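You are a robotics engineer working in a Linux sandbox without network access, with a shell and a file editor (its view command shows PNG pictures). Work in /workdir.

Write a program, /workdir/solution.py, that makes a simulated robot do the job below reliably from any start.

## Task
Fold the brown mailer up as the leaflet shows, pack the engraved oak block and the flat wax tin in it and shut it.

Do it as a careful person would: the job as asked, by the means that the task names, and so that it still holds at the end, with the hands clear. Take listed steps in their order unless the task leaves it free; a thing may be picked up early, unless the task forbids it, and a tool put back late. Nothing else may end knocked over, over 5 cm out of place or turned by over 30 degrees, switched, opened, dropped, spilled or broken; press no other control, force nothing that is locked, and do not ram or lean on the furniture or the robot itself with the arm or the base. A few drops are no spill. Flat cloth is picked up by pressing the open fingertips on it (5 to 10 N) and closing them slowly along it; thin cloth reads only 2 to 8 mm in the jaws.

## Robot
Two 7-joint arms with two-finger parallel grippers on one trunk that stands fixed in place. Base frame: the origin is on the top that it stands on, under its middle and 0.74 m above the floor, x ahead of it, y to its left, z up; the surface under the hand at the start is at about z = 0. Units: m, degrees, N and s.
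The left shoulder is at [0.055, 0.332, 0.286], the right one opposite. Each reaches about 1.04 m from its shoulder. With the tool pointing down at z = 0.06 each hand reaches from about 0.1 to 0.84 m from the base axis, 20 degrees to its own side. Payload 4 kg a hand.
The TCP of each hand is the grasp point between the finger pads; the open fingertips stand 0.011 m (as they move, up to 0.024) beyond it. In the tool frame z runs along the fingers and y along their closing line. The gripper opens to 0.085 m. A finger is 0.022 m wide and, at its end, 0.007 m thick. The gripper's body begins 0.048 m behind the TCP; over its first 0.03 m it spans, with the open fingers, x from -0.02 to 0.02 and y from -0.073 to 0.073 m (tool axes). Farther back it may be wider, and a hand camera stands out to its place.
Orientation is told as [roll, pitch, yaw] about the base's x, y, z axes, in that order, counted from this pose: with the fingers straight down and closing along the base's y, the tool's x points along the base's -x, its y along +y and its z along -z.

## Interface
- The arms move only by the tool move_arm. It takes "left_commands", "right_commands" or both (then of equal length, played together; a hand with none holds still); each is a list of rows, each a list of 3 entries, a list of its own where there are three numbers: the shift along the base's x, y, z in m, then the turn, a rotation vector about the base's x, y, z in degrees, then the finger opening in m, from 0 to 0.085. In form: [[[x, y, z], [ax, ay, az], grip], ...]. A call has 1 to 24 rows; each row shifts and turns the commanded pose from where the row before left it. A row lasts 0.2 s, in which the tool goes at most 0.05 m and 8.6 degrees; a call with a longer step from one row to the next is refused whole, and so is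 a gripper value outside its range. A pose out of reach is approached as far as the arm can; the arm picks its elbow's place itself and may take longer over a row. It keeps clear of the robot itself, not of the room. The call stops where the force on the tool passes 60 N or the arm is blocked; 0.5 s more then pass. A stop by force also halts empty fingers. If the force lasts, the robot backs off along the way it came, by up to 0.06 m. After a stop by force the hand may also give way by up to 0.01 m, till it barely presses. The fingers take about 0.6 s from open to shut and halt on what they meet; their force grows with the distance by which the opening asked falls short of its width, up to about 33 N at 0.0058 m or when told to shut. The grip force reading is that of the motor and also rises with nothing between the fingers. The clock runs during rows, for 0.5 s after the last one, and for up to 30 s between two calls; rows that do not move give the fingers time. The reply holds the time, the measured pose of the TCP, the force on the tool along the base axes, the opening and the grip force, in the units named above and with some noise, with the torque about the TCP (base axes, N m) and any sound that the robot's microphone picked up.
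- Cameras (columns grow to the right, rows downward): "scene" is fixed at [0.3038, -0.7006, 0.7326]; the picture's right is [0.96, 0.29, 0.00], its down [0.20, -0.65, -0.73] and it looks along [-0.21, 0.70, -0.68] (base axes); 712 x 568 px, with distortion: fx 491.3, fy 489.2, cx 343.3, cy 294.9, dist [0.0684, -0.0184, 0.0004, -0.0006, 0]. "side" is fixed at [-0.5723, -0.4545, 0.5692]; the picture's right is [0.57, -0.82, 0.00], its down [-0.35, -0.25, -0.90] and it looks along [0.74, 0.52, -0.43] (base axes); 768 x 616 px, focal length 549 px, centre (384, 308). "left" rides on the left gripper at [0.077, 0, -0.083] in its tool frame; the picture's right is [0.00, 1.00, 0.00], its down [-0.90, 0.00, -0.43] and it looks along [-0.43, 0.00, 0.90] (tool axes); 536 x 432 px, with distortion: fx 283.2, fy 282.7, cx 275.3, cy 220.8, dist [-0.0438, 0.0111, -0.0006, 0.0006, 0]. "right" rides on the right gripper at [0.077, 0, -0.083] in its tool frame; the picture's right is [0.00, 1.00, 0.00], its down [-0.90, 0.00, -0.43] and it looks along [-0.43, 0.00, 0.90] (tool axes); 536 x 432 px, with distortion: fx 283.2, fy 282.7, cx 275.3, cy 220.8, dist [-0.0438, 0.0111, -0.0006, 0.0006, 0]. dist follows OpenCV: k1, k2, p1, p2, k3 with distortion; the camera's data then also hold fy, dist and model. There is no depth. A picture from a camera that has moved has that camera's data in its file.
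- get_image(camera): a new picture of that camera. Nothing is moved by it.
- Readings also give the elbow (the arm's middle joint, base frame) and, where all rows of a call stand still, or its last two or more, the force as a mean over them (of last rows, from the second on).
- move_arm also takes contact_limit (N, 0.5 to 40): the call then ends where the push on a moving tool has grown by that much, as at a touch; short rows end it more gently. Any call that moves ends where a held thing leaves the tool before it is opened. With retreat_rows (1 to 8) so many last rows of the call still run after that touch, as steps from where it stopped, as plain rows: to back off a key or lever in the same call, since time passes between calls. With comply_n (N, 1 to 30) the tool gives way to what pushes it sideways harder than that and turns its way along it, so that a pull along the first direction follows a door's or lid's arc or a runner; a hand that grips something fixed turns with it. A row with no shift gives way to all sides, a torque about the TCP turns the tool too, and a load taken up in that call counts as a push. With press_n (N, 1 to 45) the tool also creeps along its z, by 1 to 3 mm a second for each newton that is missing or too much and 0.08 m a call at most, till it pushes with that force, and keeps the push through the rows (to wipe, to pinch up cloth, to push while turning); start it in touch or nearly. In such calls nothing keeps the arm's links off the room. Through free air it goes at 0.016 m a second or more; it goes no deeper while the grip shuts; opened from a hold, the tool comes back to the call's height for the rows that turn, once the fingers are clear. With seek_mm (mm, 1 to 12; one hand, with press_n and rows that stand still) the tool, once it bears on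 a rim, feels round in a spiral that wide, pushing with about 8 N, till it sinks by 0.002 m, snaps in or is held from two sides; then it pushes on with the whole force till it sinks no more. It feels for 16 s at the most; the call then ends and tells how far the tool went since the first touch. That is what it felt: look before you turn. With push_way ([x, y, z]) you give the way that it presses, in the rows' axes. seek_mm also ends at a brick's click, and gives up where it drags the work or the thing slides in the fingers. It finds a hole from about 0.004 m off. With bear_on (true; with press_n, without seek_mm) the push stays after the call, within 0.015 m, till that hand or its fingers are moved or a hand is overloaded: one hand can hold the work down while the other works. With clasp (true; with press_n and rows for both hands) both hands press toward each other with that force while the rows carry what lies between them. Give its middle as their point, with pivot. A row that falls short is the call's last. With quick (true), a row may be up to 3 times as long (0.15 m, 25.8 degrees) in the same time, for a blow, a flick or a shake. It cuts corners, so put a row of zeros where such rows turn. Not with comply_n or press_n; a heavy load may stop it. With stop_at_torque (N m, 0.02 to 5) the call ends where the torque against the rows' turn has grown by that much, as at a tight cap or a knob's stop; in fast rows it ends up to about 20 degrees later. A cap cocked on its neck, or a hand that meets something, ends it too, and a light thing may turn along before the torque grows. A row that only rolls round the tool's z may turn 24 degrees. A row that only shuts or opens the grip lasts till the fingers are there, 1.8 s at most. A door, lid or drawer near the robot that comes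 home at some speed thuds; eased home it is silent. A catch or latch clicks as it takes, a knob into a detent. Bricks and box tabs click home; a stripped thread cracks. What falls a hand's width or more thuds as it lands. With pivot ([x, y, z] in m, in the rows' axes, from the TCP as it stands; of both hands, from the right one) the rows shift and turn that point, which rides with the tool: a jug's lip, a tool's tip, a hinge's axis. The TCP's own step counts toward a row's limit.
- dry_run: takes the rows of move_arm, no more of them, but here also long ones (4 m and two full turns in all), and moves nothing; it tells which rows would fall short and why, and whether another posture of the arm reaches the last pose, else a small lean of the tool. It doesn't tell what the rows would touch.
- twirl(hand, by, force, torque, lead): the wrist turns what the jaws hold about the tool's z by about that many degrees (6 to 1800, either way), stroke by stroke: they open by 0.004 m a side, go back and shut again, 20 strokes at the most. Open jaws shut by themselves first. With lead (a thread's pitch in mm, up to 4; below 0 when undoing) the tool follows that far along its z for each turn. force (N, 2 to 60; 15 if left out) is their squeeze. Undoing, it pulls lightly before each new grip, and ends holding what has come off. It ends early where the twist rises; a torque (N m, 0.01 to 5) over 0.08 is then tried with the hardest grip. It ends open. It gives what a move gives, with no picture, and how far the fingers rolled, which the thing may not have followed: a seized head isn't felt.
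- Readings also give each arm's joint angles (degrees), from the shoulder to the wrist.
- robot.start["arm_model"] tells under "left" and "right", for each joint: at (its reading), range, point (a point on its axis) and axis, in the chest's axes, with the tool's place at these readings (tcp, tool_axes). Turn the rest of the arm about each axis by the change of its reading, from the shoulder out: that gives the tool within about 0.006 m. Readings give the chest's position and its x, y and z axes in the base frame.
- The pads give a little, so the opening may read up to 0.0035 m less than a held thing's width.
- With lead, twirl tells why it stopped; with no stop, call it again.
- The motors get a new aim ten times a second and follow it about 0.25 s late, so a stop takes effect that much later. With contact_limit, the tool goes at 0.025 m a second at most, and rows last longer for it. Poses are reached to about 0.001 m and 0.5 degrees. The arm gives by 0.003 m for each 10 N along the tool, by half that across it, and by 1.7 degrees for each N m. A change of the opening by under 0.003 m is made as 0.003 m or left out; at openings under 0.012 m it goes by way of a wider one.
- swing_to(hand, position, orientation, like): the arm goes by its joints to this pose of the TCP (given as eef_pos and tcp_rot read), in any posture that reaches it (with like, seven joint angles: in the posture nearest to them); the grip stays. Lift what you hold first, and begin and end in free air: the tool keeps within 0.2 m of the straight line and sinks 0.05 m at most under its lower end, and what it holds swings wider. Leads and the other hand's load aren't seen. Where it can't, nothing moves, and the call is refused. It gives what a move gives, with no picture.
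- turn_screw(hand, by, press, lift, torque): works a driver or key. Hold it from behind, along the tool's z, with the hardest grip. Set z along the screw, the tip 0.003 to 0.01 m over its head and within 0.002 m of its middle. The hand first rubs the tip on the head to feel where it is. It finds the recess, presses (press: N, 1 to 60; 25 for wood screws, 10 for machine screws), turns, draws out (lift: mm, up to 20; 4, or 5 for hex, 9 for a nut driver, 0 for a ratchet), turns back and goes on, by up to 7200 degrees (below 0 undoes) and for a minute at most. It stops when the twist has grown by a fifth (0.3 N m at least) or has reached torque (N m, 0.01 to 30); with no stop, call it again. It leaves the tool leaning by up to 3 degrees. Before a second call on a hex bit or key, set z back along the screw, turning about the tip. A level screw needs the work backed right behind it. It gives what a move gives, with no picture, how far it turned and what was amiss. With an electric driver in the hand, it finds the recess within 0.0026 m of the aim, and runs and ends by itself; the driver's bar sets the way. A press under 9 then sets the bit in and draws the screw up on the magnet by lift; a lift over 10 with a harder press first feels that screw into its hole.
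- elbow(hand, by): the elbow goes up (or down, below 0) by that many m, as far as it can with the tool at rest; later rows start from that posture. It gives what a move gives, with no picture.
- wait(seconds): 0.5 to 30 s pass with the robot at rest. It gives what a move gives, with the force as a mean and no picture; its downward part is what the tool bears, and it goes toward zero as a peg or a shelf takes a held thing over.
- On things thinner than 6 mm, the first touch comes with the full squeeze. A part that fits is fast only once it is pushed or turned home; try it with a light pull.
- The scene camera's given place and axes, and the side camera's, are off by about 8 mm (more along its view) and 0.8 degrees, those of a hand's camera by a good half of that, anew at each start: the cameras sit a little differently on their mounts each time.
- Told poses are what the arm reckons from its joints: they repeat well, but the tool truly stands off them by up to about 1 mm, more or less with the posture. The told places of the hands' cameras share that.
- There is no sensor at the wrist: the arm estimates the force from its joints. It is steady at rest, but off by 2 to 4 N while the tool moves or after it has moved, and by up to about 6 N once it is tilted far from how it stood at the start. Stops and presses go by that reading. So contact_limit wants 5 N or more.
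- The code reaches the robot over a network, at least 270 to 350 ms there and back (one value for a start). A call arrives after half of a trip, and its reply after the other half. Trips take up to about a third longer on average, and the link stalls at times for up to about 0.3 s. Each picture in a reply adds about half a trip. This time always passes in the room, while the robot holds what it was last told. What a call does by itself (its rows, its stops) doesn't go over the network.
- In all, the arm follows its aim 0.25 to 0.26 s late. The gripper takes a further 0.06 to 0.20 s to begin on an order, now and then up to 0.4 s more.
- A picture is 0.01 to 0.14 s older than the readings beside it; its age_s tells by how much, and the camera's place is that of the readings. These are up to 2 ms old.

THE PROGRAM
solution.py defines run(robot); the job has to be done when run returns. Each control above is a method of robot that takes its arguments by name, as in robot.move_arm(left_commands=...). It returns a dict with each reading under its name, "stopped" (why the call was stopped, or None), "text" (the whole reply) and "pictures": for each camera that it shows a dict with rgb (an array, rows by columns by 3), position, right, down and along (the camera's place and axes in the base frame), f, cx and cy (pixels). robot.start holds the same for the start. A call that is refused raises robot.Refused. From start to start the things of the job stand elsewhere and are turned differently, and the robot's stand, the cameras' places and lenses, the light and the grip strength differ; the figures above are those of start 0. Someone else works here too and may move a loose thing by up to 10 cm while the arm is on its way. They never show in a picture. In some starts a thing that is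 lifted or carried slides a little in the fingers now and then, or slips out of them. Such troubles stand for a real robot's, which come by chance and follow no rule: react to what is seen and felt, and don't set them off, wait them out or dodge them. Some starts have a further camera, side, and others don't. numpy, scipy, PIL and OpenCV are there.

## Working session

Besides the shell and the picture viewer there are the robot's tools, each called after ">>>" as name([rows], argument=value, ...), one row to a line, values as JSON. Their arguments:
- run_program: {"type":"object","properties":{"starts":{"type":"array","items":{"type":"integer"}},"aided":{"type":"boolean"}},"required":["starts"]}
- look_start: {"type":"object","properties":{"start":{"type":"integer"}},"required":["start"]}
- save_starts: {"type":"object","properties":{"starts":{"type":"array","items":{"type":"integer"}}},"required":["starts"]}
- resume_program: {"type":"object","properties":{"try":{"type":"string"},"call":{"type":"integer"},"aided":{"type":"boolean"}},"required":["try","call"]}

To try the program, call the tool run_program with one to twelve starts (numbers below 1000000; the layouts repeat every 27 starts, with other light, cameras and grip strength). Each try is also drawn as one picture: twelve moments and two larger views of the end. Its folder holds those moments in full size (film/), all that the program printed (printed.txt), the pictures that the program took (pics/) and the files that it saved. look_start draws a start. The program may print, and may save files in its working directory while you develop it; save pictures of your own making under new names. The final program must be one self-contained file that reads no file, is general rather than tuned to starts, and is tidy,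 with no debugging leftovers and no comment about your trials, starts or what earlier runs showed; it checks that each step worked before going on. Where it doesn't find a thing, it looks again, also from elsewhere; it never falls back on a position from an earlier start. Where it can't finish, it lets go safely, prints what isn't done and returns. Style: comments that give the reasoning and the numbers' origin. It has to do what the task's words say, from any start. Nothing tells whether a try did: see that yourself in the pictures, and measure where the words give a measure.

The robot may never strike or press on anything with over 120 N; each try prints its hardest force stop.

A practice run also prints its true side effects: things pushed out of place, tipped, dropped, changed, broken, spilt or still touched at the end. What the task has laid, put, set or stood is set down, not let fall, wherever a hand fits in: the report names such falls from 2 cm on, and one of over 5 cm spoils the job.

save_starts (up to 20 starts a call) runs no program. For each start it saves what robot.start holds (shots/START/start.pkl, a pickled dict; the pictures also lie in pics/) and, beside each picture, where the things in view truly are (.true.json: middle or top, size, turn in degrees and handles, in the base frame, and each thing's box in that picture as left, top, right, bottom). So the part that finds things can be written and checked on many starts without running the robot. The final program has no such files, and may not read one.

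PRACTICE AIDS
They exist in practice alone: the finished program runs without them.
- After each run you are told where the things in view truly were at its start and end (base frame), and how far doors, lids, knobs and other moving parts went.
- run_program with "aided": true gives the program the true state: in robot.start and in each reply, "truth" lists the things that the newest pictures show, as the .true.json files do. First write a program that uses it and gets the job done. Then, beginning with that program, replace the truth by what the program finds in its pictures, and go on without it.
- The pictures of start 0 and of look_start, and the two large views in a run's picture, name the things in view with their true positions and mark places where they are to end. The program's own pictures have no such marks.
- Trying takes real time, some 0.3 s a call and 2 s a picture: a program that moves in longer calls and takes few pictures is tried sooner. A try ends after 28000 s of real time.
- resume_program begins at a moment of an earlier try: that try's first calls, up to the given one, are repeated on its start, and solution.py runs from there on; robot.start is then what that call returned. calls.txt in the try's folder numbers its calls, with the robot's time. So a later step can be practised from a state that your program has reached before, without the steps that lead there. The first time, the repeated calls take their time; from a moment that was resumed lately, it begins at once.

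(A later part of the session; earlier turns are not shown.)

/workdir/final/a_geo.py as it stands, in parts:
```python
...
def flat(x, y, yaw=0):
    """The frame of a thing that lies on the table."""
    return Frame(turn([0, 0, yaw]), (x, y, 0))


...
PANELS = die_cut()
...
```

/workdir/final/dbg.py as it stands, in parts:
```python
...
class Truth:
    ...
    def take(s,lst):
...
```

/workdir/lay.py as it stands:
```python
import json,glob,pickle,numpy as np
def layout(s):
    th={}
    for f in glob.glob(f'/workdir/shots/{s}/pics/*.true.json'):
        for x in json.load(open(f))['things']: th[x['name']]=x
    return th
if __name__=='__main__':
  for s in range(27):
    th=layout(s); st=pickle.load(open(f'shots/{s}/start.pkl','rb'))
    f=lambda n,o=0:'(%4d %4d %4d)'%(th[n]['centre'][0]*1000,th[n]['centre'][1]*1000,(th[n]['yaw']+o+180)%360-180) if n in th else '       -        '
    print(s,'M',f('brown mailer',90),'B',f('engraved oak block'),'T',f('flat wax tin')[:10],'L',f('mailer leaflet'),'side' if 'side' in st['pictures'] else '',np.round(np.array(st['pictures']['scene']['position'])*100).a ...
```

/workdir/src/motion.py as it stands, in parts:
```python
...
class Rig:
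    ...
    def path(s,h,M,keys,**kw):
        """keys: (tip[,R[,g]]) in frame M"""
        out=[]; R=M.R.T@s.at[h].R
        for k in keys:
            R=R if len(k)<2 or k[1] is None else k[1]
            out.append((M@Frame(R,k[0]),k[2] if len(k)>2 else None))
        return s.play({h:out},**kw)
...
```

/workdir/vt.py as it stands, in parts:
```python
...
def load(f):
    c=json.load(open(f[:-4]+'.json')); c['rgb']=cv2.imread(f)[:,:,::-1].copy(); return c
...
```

```bash
cd /workdir; cat > v/lay27.py <<'E'
import sys; sys.path.insert(0,'/workdir')
from lay import layout
for f in('a_geo','b_arms','c_eyes','dbg'): exec(open(f'/workdir/final/{f}.py').read())
ims=[]
for s in range(27):
    th=layout(s); T=Truth(None); M=T.take(list(th.values()))
    k=.26; im=np.full((250,380,3),255,np.uint8); px=lambda P:np.int32(np.c_[(720-P[:,1])*k,(640-P[:,0])*k])
    for n,p in PANELS.items(): cv2.polylines(im,[px(M(np.c_[np.array(p[3]),np.zeros(len(p[3]))]))],True,(0,0,220) if n=='front' else (40,90,150),1,cv2.LINE_AA)
    for c,r in(((0,0),52),((60,330),48),((60,-330),48)): cv2.circle(im,px(np.array([c]))[0],int(r*k),(90,90,90),-1)
    for n,nm,col in(('block','engraved oak block',(0,140,255)),('tin','flat wax tin',(0,160,0))):
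        x=th[nm]; cv2.fillPoly(im,[px(flat(x['centre'][0]*1000,x['centre'][1]*1000,x['yaw'])(ITEM_SLABS[n].corners[ITEM_SLABS[n].faces[0]]))],col)
    x=th.get('mailer leaflet')
    if x: cv2.polylines(im,[px(flat(x['centre'][0]*1000,x['centre'][1]*1000,x['yaw'])(np.array([(-210,-96,0),(210,-96,0),(210,96,0),(-210,96,0)])))],True,(255,0,0),1)
    cv2.putText(im,str(s),(3,16),0,.6,(0,0,0),1); cv2.rectangle(im,(0,0),(379,249),(0,0,0),1); ims.append(im)
ims.append(im*0)
cv2.imwrite('/workdir/v/a.png',np.vstack([np.hstack(ims[i:i+4]) for i in range(0,28,4)]))
E
python3 v/lay27.py; for r in 026 027 030 031 032; do echo == $r; grep TRUE runs/${r}_start0/printed.txt | cut -c1-200 | tail -22; done
```

```text
== 026
TRUE free (array([154.6, 134.6]), 24, 'z', 0.002, 'tilt', 0) back=87 bearL=-41 bearR=-41 front=76 lid=-42 tuck=-1
TRUE pinched (array([156.4, 135.8]), 24, 'z', 0.002, 'tilt', 0) back=85 bearR=-41 front=90 lid=-42 tuck=-1
TRUE moved (array([205.8, -47.6]), 0, 'z', 0.002, 'tilt', 0) back=82 bearL=-39 bearR=-41 front=89 lid=-45
TRUE 90 (array([205.8, -48.4]), 0, 'z', 0.002, 'tilt', 0) back=82 bearL=-39 bearR=-41 fearL=92 front=89
TRUE 140 (array([205.6, -48.6]), 0, 'z', 0.002, 'tilt', 0) back=82 bearL=-39 bearR=-41 fearL=142 front=89
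TRUE free (array([205.6, -48.6]), 0, 'z', 0.002, 'tilt', 0) back=82 bearL=-39 bearR=-41 fearL=82 front=89
TRUE behind (array([205.6, -48.6]), 0, 'z', 0.002, 'tilt', 0) back=82 bearL=-39 fearL=82 front=89 lid=-45
TRUE 0 (array([205.6, -49. ]), 0, 'z', 0.002, 'tilt', 0) back=87 bearL=-2 bearR=-41 fearL=82 front=89
TRUE 90 (array([207.8, -53.6]), -2, 'z', 0.002, 'tilt', 0) back=92 bearL=80 bearR=-41 fearL=82 front=89 wingL=14
TRUE 140 (array([209.4, -55.4]), -2, 'z', 0.002, 'tilt', 0) back=82 bearL=127 fearL=82 front=89 lid=-44 wingL=109
TRUE free (array([208.8, -55.2]), -2, 'z', 0.002, 'tilt', 0) back=82 bearL=73 bearR=-40 fearL=82 front=89 wingL=62
== 027
TRUE free (array([154.6, 134.6]), 24, 'z', 0.002, 'tilt', 0) back=87 bearL=-41 bearR=-41 front=76 lid=-42 tuck=-1
TRUE pinched (array([155.6, 134.6]), 24, 'z', 0.002, 'tilt', 0) back=84 bearR=-41 front=90 lid=-43 tuck=-1
TRUE moved (array([203.4,  54.8]), 0, 'z', 0.002, 'tilt', 0) back=82 bearL=-40 bearR=-41 front=76 lid=-44
TRUE pinched (array([206.8,  54.8]), 0, 'z', 0.002, 'tilt', 0) back=82 bearL=-40 bearR=-40 front=90 lid=-44
TRUE  (array([204.8,  54. ]), 0, 'z', 0.002, 'tilt', 0) back=82 bearL=-39 bearR=-39 front=90
TRUE 140 (array([204.6,  54. ]), 0, 'z', 0.002, 'tilt', 0) back=82 bearL=-39 bearR=-39 fearR=146 front=90
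TRUE free (array([204.8,  54. ]), 0, 'z', 0.002, 'tilt', 0) back=82 bearL=-39 bearR=-39 fearR=85 front=90
TRUE hook (array([180.6,  49.8]), 0, 'z', 0.002, 'tilt', 0) back=86 bearR=-51 fearR=85 front=90 lid=-44
TRUE 90 (array([226. ,  70.2]), -1, 'z', 0.002, 'tilt', 0) back=137 bearR=-2 fearR=85 front=91 lid=-41 outerR=-2 wingR=-2
TRUE 140 (array([223.2, 105.6]), 3, 'z', 0.005, 'tilt', 2) back=138 bearR=-1 fearR=85 front=91 lid=-38 outerL=2 outerR=-4 wingR=-3
TRUE free (array([231.8,  82. ]), 0, 'z', 0.004, 'tilt', 1) back=88 bearL=-39 bearR=-13 fearR=85 front=90 outerL=1 wingR=1
TRUE moved (array([205.4, -37.8]), 0, 'z', 0.002, 'tilt', 0) back=86 bearL=-39 bearR=-13 fearR=85 front=76 lid=-40
TRUE pinched (array([203.8, -38. ]), 0, 'z', 0.002, 'tilt', 0) back=84 bearL=-39 bearR=-13 fearR=85 front=90 lid=-42
TRUE  (array([205.2, -53. ]), 0, 'z', 0.002, 'tilt', 0) back=82 bearL=-39 bearR=-13 fearR=85 front=90
TRUE 140 (array([205.2, -53.6]), 0, 'z', 0.002, 'tilt', 0) back=82 bearL=-39 bearR=-13 fearL=144 fearR=85 front=90
TRUE free (array([205.2, -53.8]), 0, 'z', 0.002, 'tilt', 0) back=82 bearL=-38 bearR=-13 fearL=84 fearR=85 front=90
TRUE hook (array([183.8, -47.2]), 0, 'z', 0.002, 'tilt', 0) back=82 bearL=-38 fearL=84 fearR=85 front=90 lid=-44
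TRUE 90 (array([228.4, -80.8]), -3, 'z', 0.009, 'tilt', 4) back=111 bearL=42 bearR=-13 fearL=84 fearR=85 front=91 innerL=4 outerL=-18 outerR=4 topL=10 wingL=-19
TRUE 140 (array([ 225.6, -103.2]), -11, 'z', 0.01, 'tilt', 5) back=111 bearL=43 bearR=-13 fearL=84 fearR=85 front=91 innerL=5 outerL=-19 outerR=5 topL=10 wingL=-16
TRUE free (array([232.6, -68.2]), 0, 'z', 0.006, 'tilt', 3) back=88 bearL=11 bearR=-13 fearL=84 fearR=85 front=90 innerL=1 outerL=-8 outerR=3 topL=1 wingL=8
TRUE end (array([232.6, -68. ]), 0, 'z', 0.006, 'tilt', 3) back=88 bearL=11 bearR=-13 fearL=84 fearR=85 front=90 innerL=1 outerL=-8 outerR=3 topL=1 wingL=8
== 030
TRUE pitched (array([235.8, -65. ]), 0, 'z', 0.022, 'tilt', 15) back=92 bearL=84 bearR=-39 fearL=85 front=75
TRUE  (array([235.8, -65. ]), 0, 'z', 0.022, 'tilt', 15) back=92 bearL=84 bearR=-39 fearL=85 front=75
TRUE under (array([235.6, -65.8]), 0, 'z', 0.022, 'tilt', 15) back=92 bearL=84 bearR=-39 fearL=85 front=74
TRUE down (array([232.8, -65.6]), -1, 'z', 0.002, 'tilt', 0) back=86 bearL=84 bearR=-39 fearL=85 front=89 innerL=4 outerL=8 topL=5
TRUE (45, 17, 16) (array([232.4, -65.4]), 0, 'z', 0.002, 'tilt', 0) back=86 bearL=84 bearR=-39 fearL=87 front=89 innerL=7 outerL=53 topL=7
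TRUE (90, 23, 22) (array([232.4, -65.6]), 0, 'z', 0.002, 'tilt', 0) back=85 bearL=90 fearL=90 front=90 innerL=13 lid=-41 outerL=90 topL=28
TRUE (91, 46, 44) (array([232.4, -65.6]), 0, 'z', 0.002, 'tilt', 0) back=85 bearL=89 fearL=90 front=89 innerL=12 lid=-41 outerL=88 topL=78
TRUE (91, 70, 68) (array([232.4, -65.6]), 0, 'z', 0.002, 'tilt', 0) back=85 bearL=90 fearL=90 front=89 innerL=39 lid=-41 outerL=90 topL=94
TRUE (91, 80, 78) (array([232.2, -65.2]), 0, 'z', 0.002, 'tilt', 0) back=86 bearL=90 fearL=90 front=89 innerL=55 lid=-42 outerL=90 topL=98
TRUE (91, 87, 85) (array([232.2, -64. ]), 0, 'z', 0.002, 'tilt', 0) back=86 bearL=90 fearL=90 front=90 innerL=65 lid=-42 outerL=89 topL=97
TRUE pinched (array([232.2, -64. ]), 0, 'z', 0.002, 'tilt', 0) back=86 bearL=90 fearL=90 front=90 innerL=68 lid=-42 outerL=89 topL=95
TRUE free (array([232.2, -65.2]), 0, 'z', 0.002, 'tilt', 0) back=85 bearL=84 fearL=86 front=89 innerL=44 lid=-42 outerL=50 topL=56
TRUE free (array([232.2, -65.2]), 0, 'z', 0.002, 'tilt', 0) back=85 bearL=84 fearL=86 front=89 innerL=44 lid=-42 outerL=50 topL=56
== 031
TRUE open (array([232.2, -65.2]), 0, 'z', 0.002, 'tilt', 0) back=86 bearL=89 fearL=90 front=89 innerL=46 lid=-42 outerL=89 topL=95
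TRUE deep (array([232.2, -65. ]), 0, 'z', 0.002, 'tilt', 0) back=86 bearL=90 fearL=90 front=89 innerL=56 lid=-42 outerL=89 topL=98
TRUE 30 (array([232.2, -65.8]), 0, 'z', 0.002, 'tilt', 0) back=86 bearL=90 bearR=-39 fearL=90 front=89 innerL=70 outerL=89 topL=91
TRUE 24 (array([232.2, -65.4]), 0, 'z', 0.002, 'tilt', 0) back=86 bearL=89 bearR=-39 fearL=90 front=89 innerL=84 outerL=89 topL=83
TRUE 18 (array([232.2, -65.2]), 0, 'z', 0.002, 'tilt', 0) back=86 bearL=90 bearR=-39 fearL=90 front=89 innerL=98 outerL=89 topL=74
TRUE 0 (array([232.2, -65.2]), 0, 'z', 0.002, 'tilt', 0) back=86 bearL=90 bearR=-39 fearL=90 front=89 innerL=107 outerL=90 topL=73
TRUE pinched (array([232.2, -65.2]), 0, 'z', 0.002, 'tilt', 0) back=86 bearL=90 bearR=-39 fearL=90 front=89 innerL=107 outerL=90 topL=73
TRUE free (array([232.2, -65.2]), 0, 'z', 0.002, 'tilt', 0) back=86 bearL=90 bearR=-39 fearL=90 front=89 innerL=102 outerL=90 topL=77
== 032
TRUE seat (array([232.2, -65.2]), 0, 'z', 0.002, 'tilt', 0) back=88 bearL=90 bearR=-39 front=89 innerL=98 lid=-42 outerL=90 topL=81
TRUE seated (array([232.2, -65.2]), 0, 'z', 0.002, 'tilt', 0) back=88 bearL=90 bearR=-39 front=89 innerL=98 lid=-42 outerL=90 topL=81
TRUE released (array([205.,  30.]), 0, 'z', 0.002, 'tilt', 0) bearL=90 bearR=-39 innerL=98 lid=-42 outerL=90 topL=81
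TRUE  (array([205.,  30.]), 0, 'z', 0.002, 'tilt', 0) bearR=-39 innerL=98 lid=-42 outerL=90 topL=81
TRUE  (array([205.8,  54. ]), 0, 'z', 0.002, 'tilt', 0) back=88 bearR=-39 fearL=90 front=90 innerL=98 lid=-42 outerL=90 topL=81
TRUE 140 (array([205.6,  54. ]), 0, 'z', 0.002, 'tilt', 0) back=88 bearL=90 bearR=-39 fearL=90 fearR=145 front=90 innerL=98 outerL=90 topL=81
TRUE free (array([205.6,  54. ]), 0, 'z', 0.002, 'tilt', 0) back=88 bearL=90 bearR=-39 fearL=90 fearR=84 front=90 innerL=98 outerL=90 topL=81
TRUE hook (array([190.8,  50.2]), 0, 'z', 0.002, 'tilt', 0) back=88 bearL=90 bearR=-39 fearL=90 fearR=84 front=90 innerL=98 outerL=90 topL=81
TRUE 90 (array([232.6,  66.8]), 0, 'z', 0.003, 'tilt', 1) bearL=90 bearR=87 fearL=90 fearR=84 front=90 innerL=98 outerL=90 topL=81 wingR=-2
TRUE 140 (array([233.4,  66.8]), 0, 'z', 0.003, 'tilt', 1) back=91 bearL=90 bearR=147 fearL=90 fearR=84 front=90 innerL=98 outerL=90 topL=81 wingR=-1
TRUE free (array([232.8,  66. ]), 0, 'z', 0.003, 'tilt', 1) back=91 bearL=90 bearR=86 fearR=84 front=90 innerL=98 outerL=90 topL=81 wingR=-1
TRUE under (array([238.2,  66. ]), 0, 'z', 0.04, 'tilt', 1) back=91 bearR=86 fearR=84 front=90 innerL=98 lid=-40 outerL=90 topL=82
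TRUE down (array([233.4,  65.6]), 0, 'z', 0.003, 'tilt', 1) back=91 bearR=86 fearR=84 front=90 innerL=98 innerR=8 lid=-40 outerL=90 outerR=16 topL=82 topR=9 wingR=-1
TRUE (90, 23, 22) (array([232.8,  66.6]), 0, 'z', 0.002, 'tilt', 0) back=91 bearR=90 fearR=90 front=90 innerL=98 innerR=12 lid=-40 outerL=90 outerR=90 topL=82 topR=28 wingR=-1
TRUE (91, 70, 68) (array([233.2,  66. ]), 0, 'z', 0.002, 'tilt', 0) back=91 bearR=90 fearL=90 fearR=90 front=90 innerL=98 innerR=36 outerL=90 outerR=89 topL=82 topR=98 wingR=-1
TRUE pinched (array([232.2,  65. ]), 0, 'z', 0.002, 'tilt', 0) back=91 bearR=90 fearR=90 front=90 innerL=98 innerR=109 lid=-41 outerL=90 outerR=90 topL=82 topR=71 wingR=-1
TRUE free (array([232.2,  65.2]), 0, 'z', 0.002, 'tilt', 0) back=91 bearR=90 fearR=90 front=90 innerL=98 innerR=101 lid=-41 outerL=90 outerR=90 topL=82 topR=78 wingR=-1
TRUE seat (array([232.4,  65.2]), 0, 'z', 0.002, 'tilt', 0) back=91 bearR=90 fearL=90 fearR=90 front=90 innerL=98 innerR=98 outerL=90 outerR=90 topL=82 topR=81 wingR=-1
TRUE seated (array([232.2,  65. ]), 0, 'z', 0.002, 'tilt', 0) back=91 bearR=90 fearR=90 front=90 innerL=98 innerR=98 lid=-41 outerL=90 outerR=90 topL=82 topR=81 wingR=-1
TRUE end (array([232.2,  65.2]), 0, 'z', 0.002, 'tilt', 0) back=90 bearR=90 fearR=90 front=90 innerL=98 innerR=98 lid=-41 outerL=90 outerR=90 topL=82 topR=81 wingR=-1
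```

View /workdir/v/a.png

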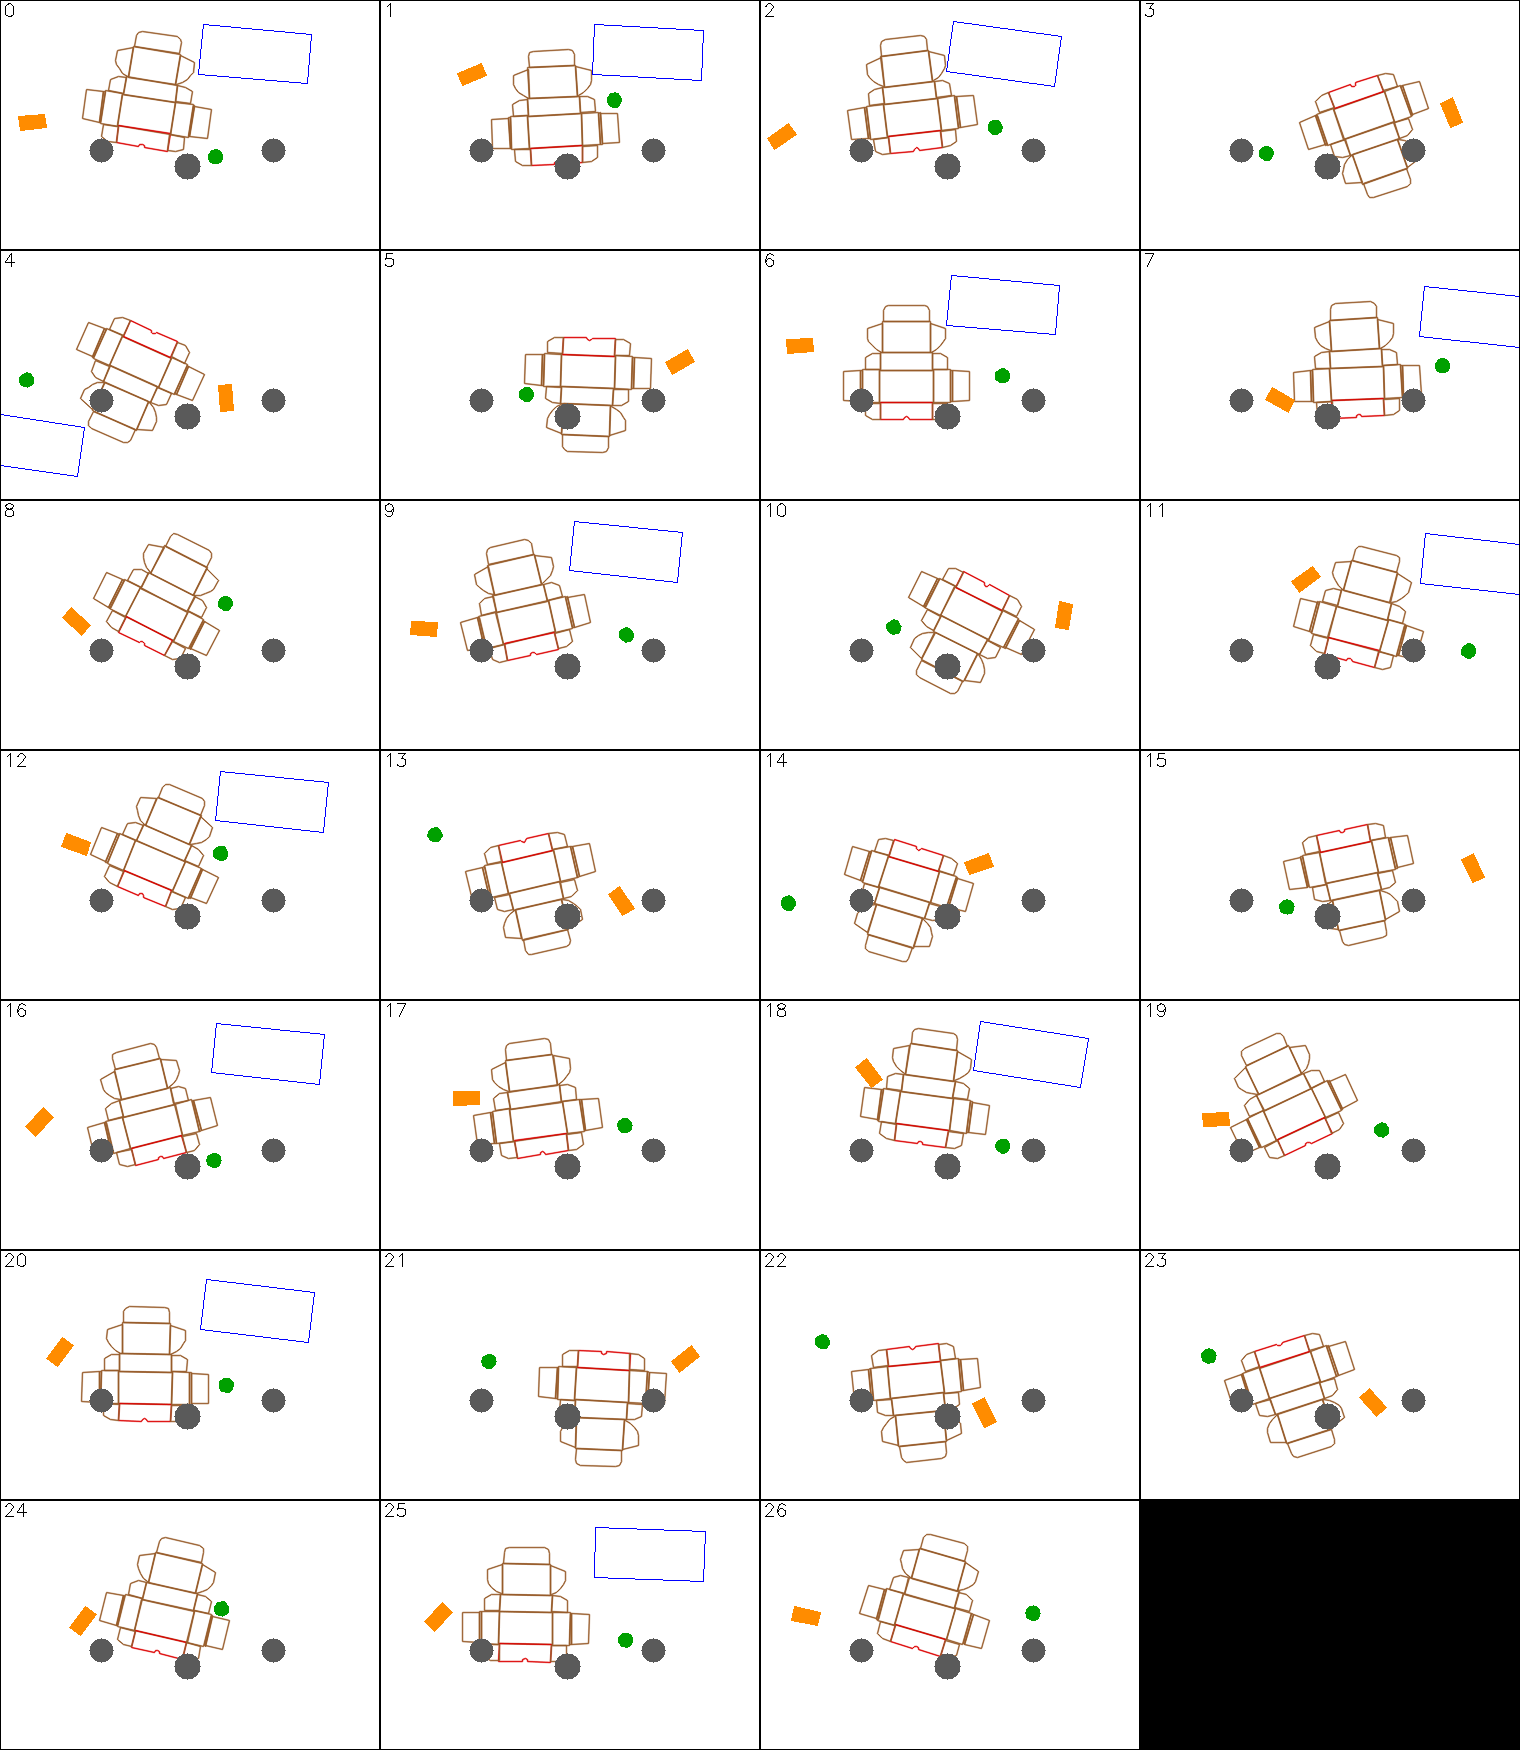

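```bash
cd /workdir; ls runs/047_start0 | head; for r in 033 034 035 036 037 038 039 040 041 042 043 044 045 046 047; do echo "== $r"; grep -v '^ *[lr] [0-9]\|^like' runs/${r}_start0/printed.txt | sed 's/array//g; s/TRUE //' | cut -c1-170 | tail -9; done | head -150
```

```text
calls.txt
film
film.png
pics
printed.txt
solution.py
== 033
pushed (([231.8,   0.4]), 0, 'z', 0.002, 'tilt', 1) back=91 bearL=90 fearR=90 front=91 innerL=98 innerR=98 lid=14 outerL=90 outerR=90 topL=82 wingR=-1
free (([231.8,   0.8]), 0, 'z', 0.002, 'tilt', 0) back=91 bearL=90 fearR=90 front=90 innerL=98 innerR=98 outerL=90 outerR=90 topL=82 topR=81
packed (([231.8,   0.8]), 0, 'z', 0.002, 'tilt', 0) back=91 bearR=90 fearR=90 front=90 innerR=98 outerR=90 topR=81 wingR=-1
packed (([231.8,   0.8]), 0, 'z', 0.002, 'tilt', 0) back=91 bearR=90 fearR=90 front=90 innerR=98 outerR=90 topR=81 wingR=-1
{'engraved oak block': [0.17, 0.595, 0.01], 'flat wax tin': [0.037, -0.109, 0.01]}
 (([231.8,   0.8]), 0, 'z', 0.002, 'tilt', 0) back=91 bearR=90 fearR=90 front=90 innerR=98 outerR=90 topR=81 wingR=-1
pinched (([231.8,   0.8]), 0, 'z', 0.002, 'tilt', 0) back=91 bearR=90 fearR=90 front=90 innerR=98 outerR=90 topR=81 wingR=-1
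rolled (([231.8,   0.8]), 0, 'z', 0.002, 'tilt', 0) back=91 bearR=90 fearR=90 front=90 innerR=98 outerR=90 topR=81 wingR=-1
free (([231.8,   0.8]), 0, 'z', 0.002, 'tilt', 0) back=91 bearR=90 fearR=90 front=90 innerR=98 outerR=90 topR=81 wingR=-1
== 034
right_force: [1.0, 0.5, -1.4]
right_moment: [-0.11, 0.36, 0.12]
right_grip_width: 0.0
right_grip_force: 24.9
right_joint angles: [57.5, 0.2, 36.2, 123.3, 0.1, 56.8, 68.7]
right_elbow: [0.068, -0.3291, 0.707]
left joints allow a turn about the tool's z of: [130.0, -230.0]
chest position: [0.0, 0.0001, 0.286]
chest axes: [[1.0, 0.0, 0.0], [0.0, 1.0, 0.0], [0.0, 0.0, 1.0]]
== 035
right_moment: [-0.09, 0.13, 0.1]
right_grip_width: 0.0757
right_grip_force: 0.0
right_joint angles: [39.4, 55.0, -75.9, 144.9, 76.9, 48.4, -175.2]
right_elbow: [0.3298, -0.121, 0.5319]
right hand out of reach, approached as far as the arm can: row 3 (row 3: joint 4, 7 at its end (1 is at the shoulder); short by 0.02 m and 0.0 degrees)
right joints allow a turn about the tool's z of: [30.0, -360.0]
chest position: [0.0, 0.0001, 0.286]
chest axes: [[1.0, 0.0, 0.0], [0.0, 1.0, 0.0], [0.0, 0.0, 1.0]]
== 036
 (([232.2,   0.4]), 0, 'z', 0.002, 'tilt', 0) back=90 fearL=90 front=90 innerL=98 innerR=98 lid=-42 outerL=90 outerR=90 topL=82 topR=81 wingR=-1
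pushed (([232.2,  -0.3]), 0, 'z', 0.002, 'tilt', 0) back=91 fearL=90 front=90 innerL=98 innerR=98 lid=15 outerL=90 topL=82 topR=81 tuck=1 wingR=-1
free (([232.4,   0. ]), 0, 'z', 0.002, 'tilt', 0) back=91 fearL=90 front=90 innerL=98 innerR=98 outerL=90 outerR=90 topL=82 topR=81 tuck=1
 (([232.2,  -0.1]), 0, 'z', 0.002, 'tilt', 0) back=91 fearL=90 front=90 innerL=98 outerL=90 topL=82 topR=81 tuck=1 wingR=-1
pinched (([232.4,  -0.2]), 0, 'z', 0.002, 'tilt', 0) back=91 fearL=90 innerL=98 innerR=98 outerL=90 outerR=90 topL=82 topR=81
ERR .19, 0.23]\nright_grip_width: 0.0033\nright_grip_force: 27.4\nright_joint angles: [99.6, 11.6, 45.3, 125.3, 1.7, 43.0, -71.3]\nright_elbow: [0.0521, -0.2409, 0.6973]\
== 037
 (([232.4,  -0.2]), 0, 'z', 0.002, 'tilt', 0) back=91 fearL=90 innerL=98 innerR=98 outerL=90 outerR=90 topL=82 topR=81
[0.131, 0.3481, 0.6999]
[0.0881, -0.28, 0.7031]
elbow (([232.4,  -0.5]), 0, 'z', 0.002, 'tilt', 0) back=91 fearL=90 innerL=98 innerR=98 outerL=90 outerR=90 topL=82 topR=81
ERR RuntimeError(['left_eef_pos: [0.2565, 0.0854, 0.1775]', 'left_joint angles: [175.5, -29.7, 94.8, 127.2, 47.8, 60.1, -117.1]', 'left hand out of reach, approached as f
== 038
pinched (([232.9,   0. ]), 0, 'z', 0.002, 'tilt', 0) back=91 fearL=90 innerL=98 innerR=98 outerL=90 outerR=90 topL=82 topR=81
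rolled (([233.9,   0. ]), 0, 'z', 0.002, 'tilt', 0) back=90 fearL=90 innerL=98 innerR=98 outerL=90 outerR=90 topL=82 topR=81 wingL=105 wingR=105
free (([233.7,   0.2]), 0, 'z', 0.002, 'tilt', 0) back=91 fearL=90 innerL=98 innerR=98 outerL=90 outerR=90 topL=82 topR=81 wingL=60 wingR=60
clasp (([233.2,   0.2]), 0, 'z', 0.002, 'tilt', 0) back=91 fearL=90 innerL=98 innerR=98 outerL=90 outerR=90 topL=82 topR=81 wingL=102 wingR=100
e70 (([229.4,   0.4]), 0, 'z', 0.002, 'tilt', 0) back=91 front=90 innerL=98 innerR=98 lid=14 outerL=90 outerR=90 topL=82 topR=81 wingL=101 wingR=99
e50 (([227.3,   0.5]), 0, 'z', 0.002, 'tilt', 0) fearL=90 front=90 innerL=98 innerR=98 lid=22 outerL=90 outerR=90 topL=82 topR=81 wingL=98 wingR=96
e24 (([227.2,   0. ]), 0, 'z', 0.002, 'tilt', 0) back=91 fearL=90 front=90 innerL=98 innerR=98 lid=11 outerL=90 outerR=90 topL=82 topR=81 wingL=87 wingR=85
released (([223.8,   0. ]), 0, 'z', 0.002, 'tilt', 0) back=91 fearL=90 front=90 innerL=98 innerR=98 lid=6 outerL=90 outerR=90 topL=82 topR=81 wingL=60 wingR=60
 (([223.8,   0. ]), 0, 'z', 0.002, 'tilt', 0) back=91 fearL=90 fearR=90 front=90 innerL=98 innerR=98 lid=6 outerL=90 outerR=90 topL=82 topR=81 wingL=60 wingR=60
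== 039
 (([233.6,   0.2]), 0, 'z', 0.002, 'tilt', 0) back=91 fearL=90 front=90 innerL=98 outerL=90 outerR=90 topL=82 topR=81 wingL=60 wingR=60
clasp (([233.2,   0. ]), 0, 'z', 0.002, 'tilt', 0) back=91 fearL=90 front=90 innerL=98 outerL=90 outerR=90 topL=82 topR=81 tuck=1 wingL=97 wingR=97
e70 (([230.2,   0.4]), 0, 'z', 0.002, 'tilt', 0) back=91 fearL=90 front=90 innerL=98 lid=16 outerL=90 outerR=90 topL=82 topR=81 tuck=1 wingL=98 wingR=96
e50 (([228.8,   0.2]), 0, 'z', 0.002, 'tilt', 0) back=91 front=90 innerL=98 lid=35 outerL=90 outerR=90 topL=82 topR=81 tuck=1 wingL=97 wingR=95
e42 (([228.8,   0.2]), 0, 'z', 0.002, 'tilt', 0) back=91 front=90 innerL=98 lid=43 outerL=90 outerR=90 topL=82 topR=81 tuck=1 wingL=96 wingR=95
released (([210.6,  -2.2]), -2, 'z', 0.002, 'tilt', 0) back=91 fearL=90 front=90 innerL=98 lid=9 outerL=90 outerR=90 topL=82 topR=81 tuck=1 wingL=60 wingR=60
later (([210.6,  -2.2]), -2, 'z', 0.002, 'tilt', 0) back=91 fearL=90 front=90 innerL=98 lid=9 outerL=90 outerR=90 topL=82 topR=81 tuck=1 wingL=60 wingR=60
 (([210.6,  -2.2]), -2, 'z', 0.002, 'tilt', 0) back=91 fearL=90 front=90 innerL=98 lid=9 outerL=90 outerR=90 topL=82 topR=81 tuck=1 wingL=60 wingR=60
== 040
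e35 [223.4   0. ] 0 {'lid': 46.9, 'wingL': 96.5, 'wingR': 95.6, 'tuck': 1.1, 'front': 89.9, 'back': 91.1}
e22 [223.4   0. ] 0 {'lid': 58.1, 'wingL': 94.3, 'wingR': 92.2, 'tuck': 1.1, 'front': 89.9, 'back': 91.1}
e22 [222.8  -0.2] 0 {'lid': 59.1, 'wingL': 88.5, 'wingR': 88.5, 'tuck': 1.0, 'front': 90.0, 'back': 91.1}
e30 [219.4  -0.6] 0 {'lid': 50.4, 'wingL': 88.2, 'wingR': 88.2, 'tuck': 1.0, 'front': 90.0, 'back': 91.1}
e38 [218.2  -0.6] 0 {'lid': 43.4, 'wingL': 88.1, 'wingR': 88.1, 'tuck': 1.0, 'front': 90.0, 'back': 91.1}
e46 [218.2  -0.6] 0 {'lid': 43.4, 'wingL': 88.1, 'wingR': 88.1, 'tuck': 1.0, 'front': 90.0, 'back': 91.1}
e54 [218.2  -0.6] 0 {'lid': 43.4, 'wingL': 88.1, 'wingR': 88.1, 'tuck': 1.0, 'front': 90.0, 'back': 91.1}
e62 [218.2  -0.6] 0 {'lid': 43.4, 'wingL': 88.1, 'wingR': 88.1, 'tuck': 1.0, 'front': 90.0, 'back': 91.1}
later [218.2  -0.6] 0 {'lid': 43.4, 'wingL': 88.1, 'wingR': 88.1, 'tuck': 1.0, 'front': 90.0, 'back': 91.1}
== 041
held [218.2  -0.6] 0 {'lid': 43.4, 'wingL': 88.1, 'wingR': 88.1, 'tuck': 1.0, 'front': 90.0, 'back': 91.1}
ready [218.2  -0.6] 0 {'lid': 43.4, 'wingL': 88.1, 'wingR': 88.1, 'tuck': 1.0, 'front': 90.0, 'back': 91.1}
(42, 30) [217.6  -0.6] 0 {'lid': 54.9, 'wingL': 88.3, 'wingR': 88.4, 'tuck': 2.3, 'front': 90.0, 'back': 91.1}
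(40, 60) [217.6  -0.6] 0 {'lid': 66.2, 'wingL': 88.6, 'wingR': 88.6, 'tuck': 2.9, 'front': 90.0, 'back': 91.1}
(40, 90) [218.2  -0.6] 0 {'lid': 73.6, 'wingL': 88.8, 'wingR': 88.8, 'tuck': 2.7, 'front': 90.0, 'back': 91.1}
(38, 112) [218.4  -0.6] 0 {'lid': 77.9, 'wingL': 88.9, 'wingR': 88.9, 'tuck': 2.1, 'front': 90.0, 'back': 91.1}
== 042
free [218.6  -0.6] 0 {'lid': 63.7, 'wingL': 88.6, 'wingR': 88.6, 'tuck': 1.4, 'front': 90.0, 'back': 91.1}
later [218.6  -0.6] 0 {'lid': 63.7, 'wingL': 88.6, 'wingR': 88.6, 'tuck': 1.4, 'front': 90.0, 'back': 91.1}
t0 [219.4  -0.6] -1 {'lid': 86.3, 'wingL': 89.0, 'wingR': 89.0, 'tuck': 3.3, 'front': 90.0, 'back': 91.1}
t10 [219.2  -0.6] -1 {'lid': 88.1, 'wingL': 89.1, 'wingR': 89.1, 'tuck': 3.0, 'front': 90.0, 'back': 91.1}
t20 [219.2  -0.6] -1 {'lid': 88.0, 'wingL': 89.1, 'wingR': 89.1, 'tuck': 6.6, 'front': 90.1, 'back': 91.1}
t40 [231.4  -1. ] -1 {'lid': 87.9, 'wingL': 89.0, 'wingR': 89.0, 'tuck': 11.3, 'front': 90.2, 'back': 91.1}
t60 [234.4  -1. ] 0 {'lid': 87.5, 'wingL': 89.0, 'wingR': 89.0, 'tuck': 28.0, 'front': 90.9, 'back': 91.1}
t80 [236.6  -1. ] 0 {'lid': 86.7, 'wingL': 89.0, 'wingR': 89.0, 'tuck': 49.4, 'front': 91.2, 'back': 91.1}
ERR RuntimeError(['left_eef_pos: [0.301, 0.0099, 0.0624]', 'left_joint angles: [39.6, 41.8, -4.6, 100.3, -13.0, 53.6, 145.8]', 'right_eef_pos: [0.0985, -0.0005, 0.0639]',
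== 043
start [233.7   0.2] 0 {'lid': -0.6, 'wingL': 59.6, 'wingR': 59.7, 'tuck': 1.0, 'front': None, 'back': 90.7}
held [211.6  50. ] 0 {'lid': -0.7, 'wingL': 59.6, 'wingR': 59.6, 'tuck': 1.0, 'front': 90.1, 'back': 90.6}
pinched [211.8  50. ] 0 {'lid': -1.2, 'wingL': 59.5, 'wingR': 59.6, 'tuck': 0.7, 'front': 90.1, 'back': 90.6}
(-58, 58) [211.8  50. ] 0 {'lid': -55.1, 'wingL': 59.4, 'wingR': 59.4, 'tuck': 56.2, 'front': 90.0, 'back': 88.4}
(-62, 108) [211.2  50. ] 0 {'lid': -59.6, 'wingL': 59.3, 'wingR': 59.4, 'tuck': 107.0, 'front': 90.2, 'back': 88.5}
free [211.6  50.2] 0 {'lid': -25.2, 'wingL': 59.3, 'wingR': 59.3, 'tuck': 57.2, 'front': 90.0, 'back': 89.9}
pushed [208.4  50. ] 2 {'lid': 10.8, 'wingL': 59.3, 'wingR': 59.3, 'tuck': 52.5, 'front': 89.0, 'back': 91.1}
raised [211.8  50. ] 0 {'lid': -2.5, 'wingL': 59.3, 'wingR': 59.3, 'tuck': 53.2, 'front': 90.0, 'back': 91.1}
let go [221.8  19.8] 0 {'lid': -2.7, 'wingL': 59.3, 'wingR': 59.3, 'tuck': 53.2, 'front': 90.0, 'back': 91.0}
== 044
ready [211.4  18.6] 0 {'lid': 19.8, 'wingL': 80.0, 'wingR': 80.0, 'tuck': 53.2, 'front': 90.0, 'back': 91.1}
(43, 80, 48, 62) [216.6  20. ] 0 {'lid': 49.5, 'wingL': 88.2, 'wingR': 88.2, 'tuck': 64.2, 'front': 90.0, 'back': 90.0}
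(40, 113, 46, 50) [216.4  20.2] 0 {'lid': 40.3, 'wingL': 87.7, 'wingR': 87.7, 'tuck': 94.8, 'front': 90.0, 'back': 89.8}
(32, 113, 40, 48) [216.8  20.2] 0 {'lid': 47.5, 'wingL': 88.1, 'wingR': 88.1, 'tuck': 90.3, 'front': 90.0, 'back': 89.8}
(20, 104, 28, 44) [217.   20.2] 0 {'lid': 55.3, 'wingL': 88.3, 'wingR': 88.3, 'tuck': 82.9, 'front': 90.0, 'back': 89.7}
free [214.8  19.2] 0 {'lid': 35.0, 'wingL': 86.7, 'wingR': 86.7, 'tuck': 88.9, 'front': 90.0, 'back': 90.0}
pressed [220.2  20. ] 0 {'lid': 65.1, 'wingL': 88.5, 'wingR': 88.5, 'tuck': 105.1, 'front': 90.1, 'back': 88.1}
free [214.6  19.2] 0 {'lid': 32.3, 'wingL': 86.1, 'wingR': 86.1, 'tuck': 84.5, 'front': 90.1, 'back': 89.4}
later [214.2  19.8] 0 {'lid': 32.5, 'wingL': 86.2, 'wingR': 86.2, 'tuck': 84.1, 'front': 90.1, 'back': 89.4}
== 045
down [215.7  20. ] 0 {'lid': 59.2, 'wingL': 93.6, 'wingR': 89.2, 'tuck': 53.2, 'front': None, 'back': 91.1}
eased [212.4  20. ] 0 {'lid': 43.6, 'wingL': 88.1, 'wingR': 88.1, 'tuck': 53.2, 'front': None, 'back': 91.1}
released [212.3  20. ] 0 {'lid': 43.6, 'wingL': 88.1, 'wingR': 88.1, 'tuck': 53.2, 'front': None, 'back': 91.1}
ERR Refused('it found no way there; nothing moved')
== 046
(44, 80, 48, 92, 4) [213.5  19.9] 0 {'lid': 45.8, 'wingL': 88.1, 'wingR': 88.1, 'tuck': 77.0, 'front': 90.0, 'back': 91.1}
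(43, 92, 48, 90, 4) [218.2  19.9] 0 {'lid': 47.9, 'wingL': 88.2, 'wingR': 88.2, 'tuck': 84.9, 'front': 90.0, 'back': 91.1}
(41, 113, 46, 80, 0) [218.5  20.2] 0 {'lid': 50.1, 'wingL': 88.2, 'wingR': 88.2, 'tuck': 105.3, 'front': 90.0, 'back': 91.1}
(32, 113, 40, 78) [218.5  19.9] 0 {'lid': 57.5, 'wingL': 88.4, 'wingR': 88.4, 'tuck': 103.2, 'front': 90.0, 'back': 91.1}
(20, 104, 28, 80) [218.2  19.9] 0 {'lid': 60.0, 'wingL': 88.5, 'wingR': 88.5, 'tuck': 99.4, 'front': 89.0, 'back': 91.1}
free [217.5  20.2] 0 {'lid': 54.8, 'wingL': 88.3, 'wingR': 88.3, 'tuck': 66.9, 'front': 89.2, 'back': 91.1}
pressed [218.2  21. ] 0 {'lid': 87.0, 'wingL': 89.0, 'wingR': 89.0, 'tuck': 44.2, 'front': 91.2, 'back': 91.1}
free [217.8  20.9] 0 {'lid': 64.4, 'wingL': 88.6, 'wingR': 88.6, 'tuck': 49.2, 'front': 91.1, 'back': 91.1}
later [217.2  21. ] 0 {'lid': 64.4, 'wingL': 88.6, 'wingR': 88.6, 'tuck': 49.2, 'front': 91.0, 'back': 91.1}
== 047
(43, 92, 48, 90, 4) [212.2  19.9] 0 {'lid': 45.3, 'wingL': 88.1, 'wingR': 88.1, 'tuck': 92.7, 'front': 90.0, 'back': 91.1}
(41, 118, 46, 80, 0) [212.   20.2] 0 {'lid': 47.3, 'wingL': 88.2, 'wingR': 88.2, 'tuck': 118.3, 'front': 90.0, 'back': 91.1}
(32, 118, 40, 78) [212.2  19.9] 0 {'lid': 54.6, 'wingL': 88.3, 'wingR': 88.3, 'tuck': 118.4, 'front': 90.0, 'back': 91.1}
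(20, 108, 26, 80) [211.2  19.9] 0 {'lid': 66.2, 'wingL': 88.6, 'wingR': 88.6, 'tuck': 111.2, 'front': 90.0, 'back': 91.1}
(15, 104, 17, 84) [209.2  19.4] 0 {'lid': 71.4, 'wingL': 88.7, 'wingR': 88.7, 'tuck': 117.5, 'front': 90.0, 'back': 91.1}
free [210.2  19.2] 0 {'lid': 71.6, 'wingL': 88.7, 'wingR': 88.7, 'tuck': 102.8, 'front': 89.8, 'back': 90.9}
pressed [210.4  19.4] 0 {'lid': 90.0, 'wingL': 89.1, 'wingR': 89.1, 'tuck': 89.7, 'front': 89.4, 'back': 91.0}
free [210.2  19.4] 0 {'lid': 90.0, 'wingL': 89.1, 'wingR': 89.1, 'tuck': 89.7, 'front': 89.4, 'back': 91.0}
later [210.4  19.4] 0 {'lid': 90.0, 'wingL': 89.1, 'wingR': 89.1, 'tuck': 89.7, 'front': 89.4, 'back': 91.0}
```

```bash
cd /workdir; sed -n '205,351p' runs/047_start0/calls.txt | cut -c1-110 | grep -v get_image | awk '{printf "%s | ", $0; if (NR%2==0) print ""}' | head -70; python3 - <<'E'
import pickle
s=pickle.load(open('/workdir/shots/0/start.pkl','rb')); print(s['arm_model']['left']['range'])
E
```

```text
206 370.9 s wait | 208 376.5 s move_arm | 
209 378.5 s move_arm | 210 380.0 s move_arm | 
211 381.4 s move_arm | 212 383.0 s move_arm | 
213 388.1 s swing_to | 214 392.0 s swing_to | 
215 396.9 s swing_to | 216 398.4 s move_arm | 
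217 400.3 s move_arm | 218 401.7 s move_arm | 
219 404.0 s move_arm | 220 405.6 s move_arm | 
221 409.1 s swing_to | 222 412.5 s swing_to | 
223 416.0 s swing_to | 224 417.4 s move_arm | 
225 419.6 s move_arm | 226 421.4 s move_arm | 
227 423.4 s move_arm | 229 425.5 s move_arm | 
230 431.2 s move_arm | 231 434.2 s move_arm | 
232 436.4 s move_arm | 233 438.0 s move_arm | 
234 439.1 s move_arm | 235 443.0 s move_arm | 
236 448.5 s move_arm | 237 451.3 s wait | 
239 454.7 s move_arm | 241 456.6 s move_arm | 
242 458.6 s move_arm | 243 464.2 s move_arm | 
244 466.0 s move_arm | 245 469.9 s move_arm | 
247 476.2 s swing_to | 248 477.6 s move_arm | 
249 479.5 s swing_to | 250 482.3 s swing_to | 
251 484.1 s move_arm | 252 485.8 s swing_to | 
253 487.3 s move_arm | 254 489.2 s move_arm | 
256 493.9 s move_arm | 257 497.8 s wait | 
259 500.7 s move_arm | 260 502.0 s move_arm | 
261 503.2 s move_arm | 263 505.8 s wait | 
265 507.9 s move_arm | 266 511.8 s swing_to | 
267 516.4 s swing_to | 268 518.9 s swing_to | 
269 520.1 s move_arm | 270 521.4 s move_arm | 
271 522.9 s move_arm | 272 524.5 s move_arm | 
274 527.1 s swing_to | 275 528.4 s move_arm | 
276 529.7 s move_arm | 277 531.2 s move_arm | 
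279 534.5 s move_arm | 281 538.4 s move_arm | 
283 542.7 s wait | 284 544.5 s move_arm | 
285 546.0 s move_arm | 286 547.5 s move_arm | 
288 549.4 s move_arm | 289 557.4 s swing_to | 
290 559.0 s move_arm | 291 562.9 s move_arm | 
292 566.8 s wait | 294 569.3 s move_arm | 
296 571.4 s move_arm | 297 572.9 s move_arm | 
298 574.1 s move_arm | 299 575.6 s move_arm | 
301 577.6 s wait | 303 580.4 s move_arm | 
304 584.5 s swing_to | 305 594.8 s swing_to | 
306 596.9 s swing_to | 307 599.6 s move_arm | 
308 601.5 s move_arm | 310 605.8 s move_arm | 
311 606.8 s move_arm | 312 610.7 s wait | 
314 612.3 s move_arm | 315 616.9 s move_arm | 
317 619.8 s move_arm | 319 623.8 s swing_to | 
320 625.3 s move_arm | 321 627.6 s move_arm | 
322 630.7 s swing_to | 323 632.2 s move_arm | 
324 633.4 s move_arm | 325 634.8 s move_arm | 
326 637.0 s swing_to | 328 639.0 s wait | 
329 641.3 s move_arm | 331 643.1 s move_arm | 
333 645.5 s move_arm | 335 647.9 s move_arm | 
337 650.0 s move_arm | 339 652.3 s move_arm | 
340 654.5 s move_arm | 342 656.5 s wait | 
343 658.1 s move_arm | 344 660.4 s move_arm | 
345 665.4 s wait | 347 667.4 s move_arm | 
349 669.6 s move_arm | 350 680.5 s wait | 
[[-175.0, 175.0], [-126.0, 126.0], [-175.0, 175.0], [2.0, 145.0], [-175.0, 175.0], [-117.0, 117.0], [-175.0, 175.0]]
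```

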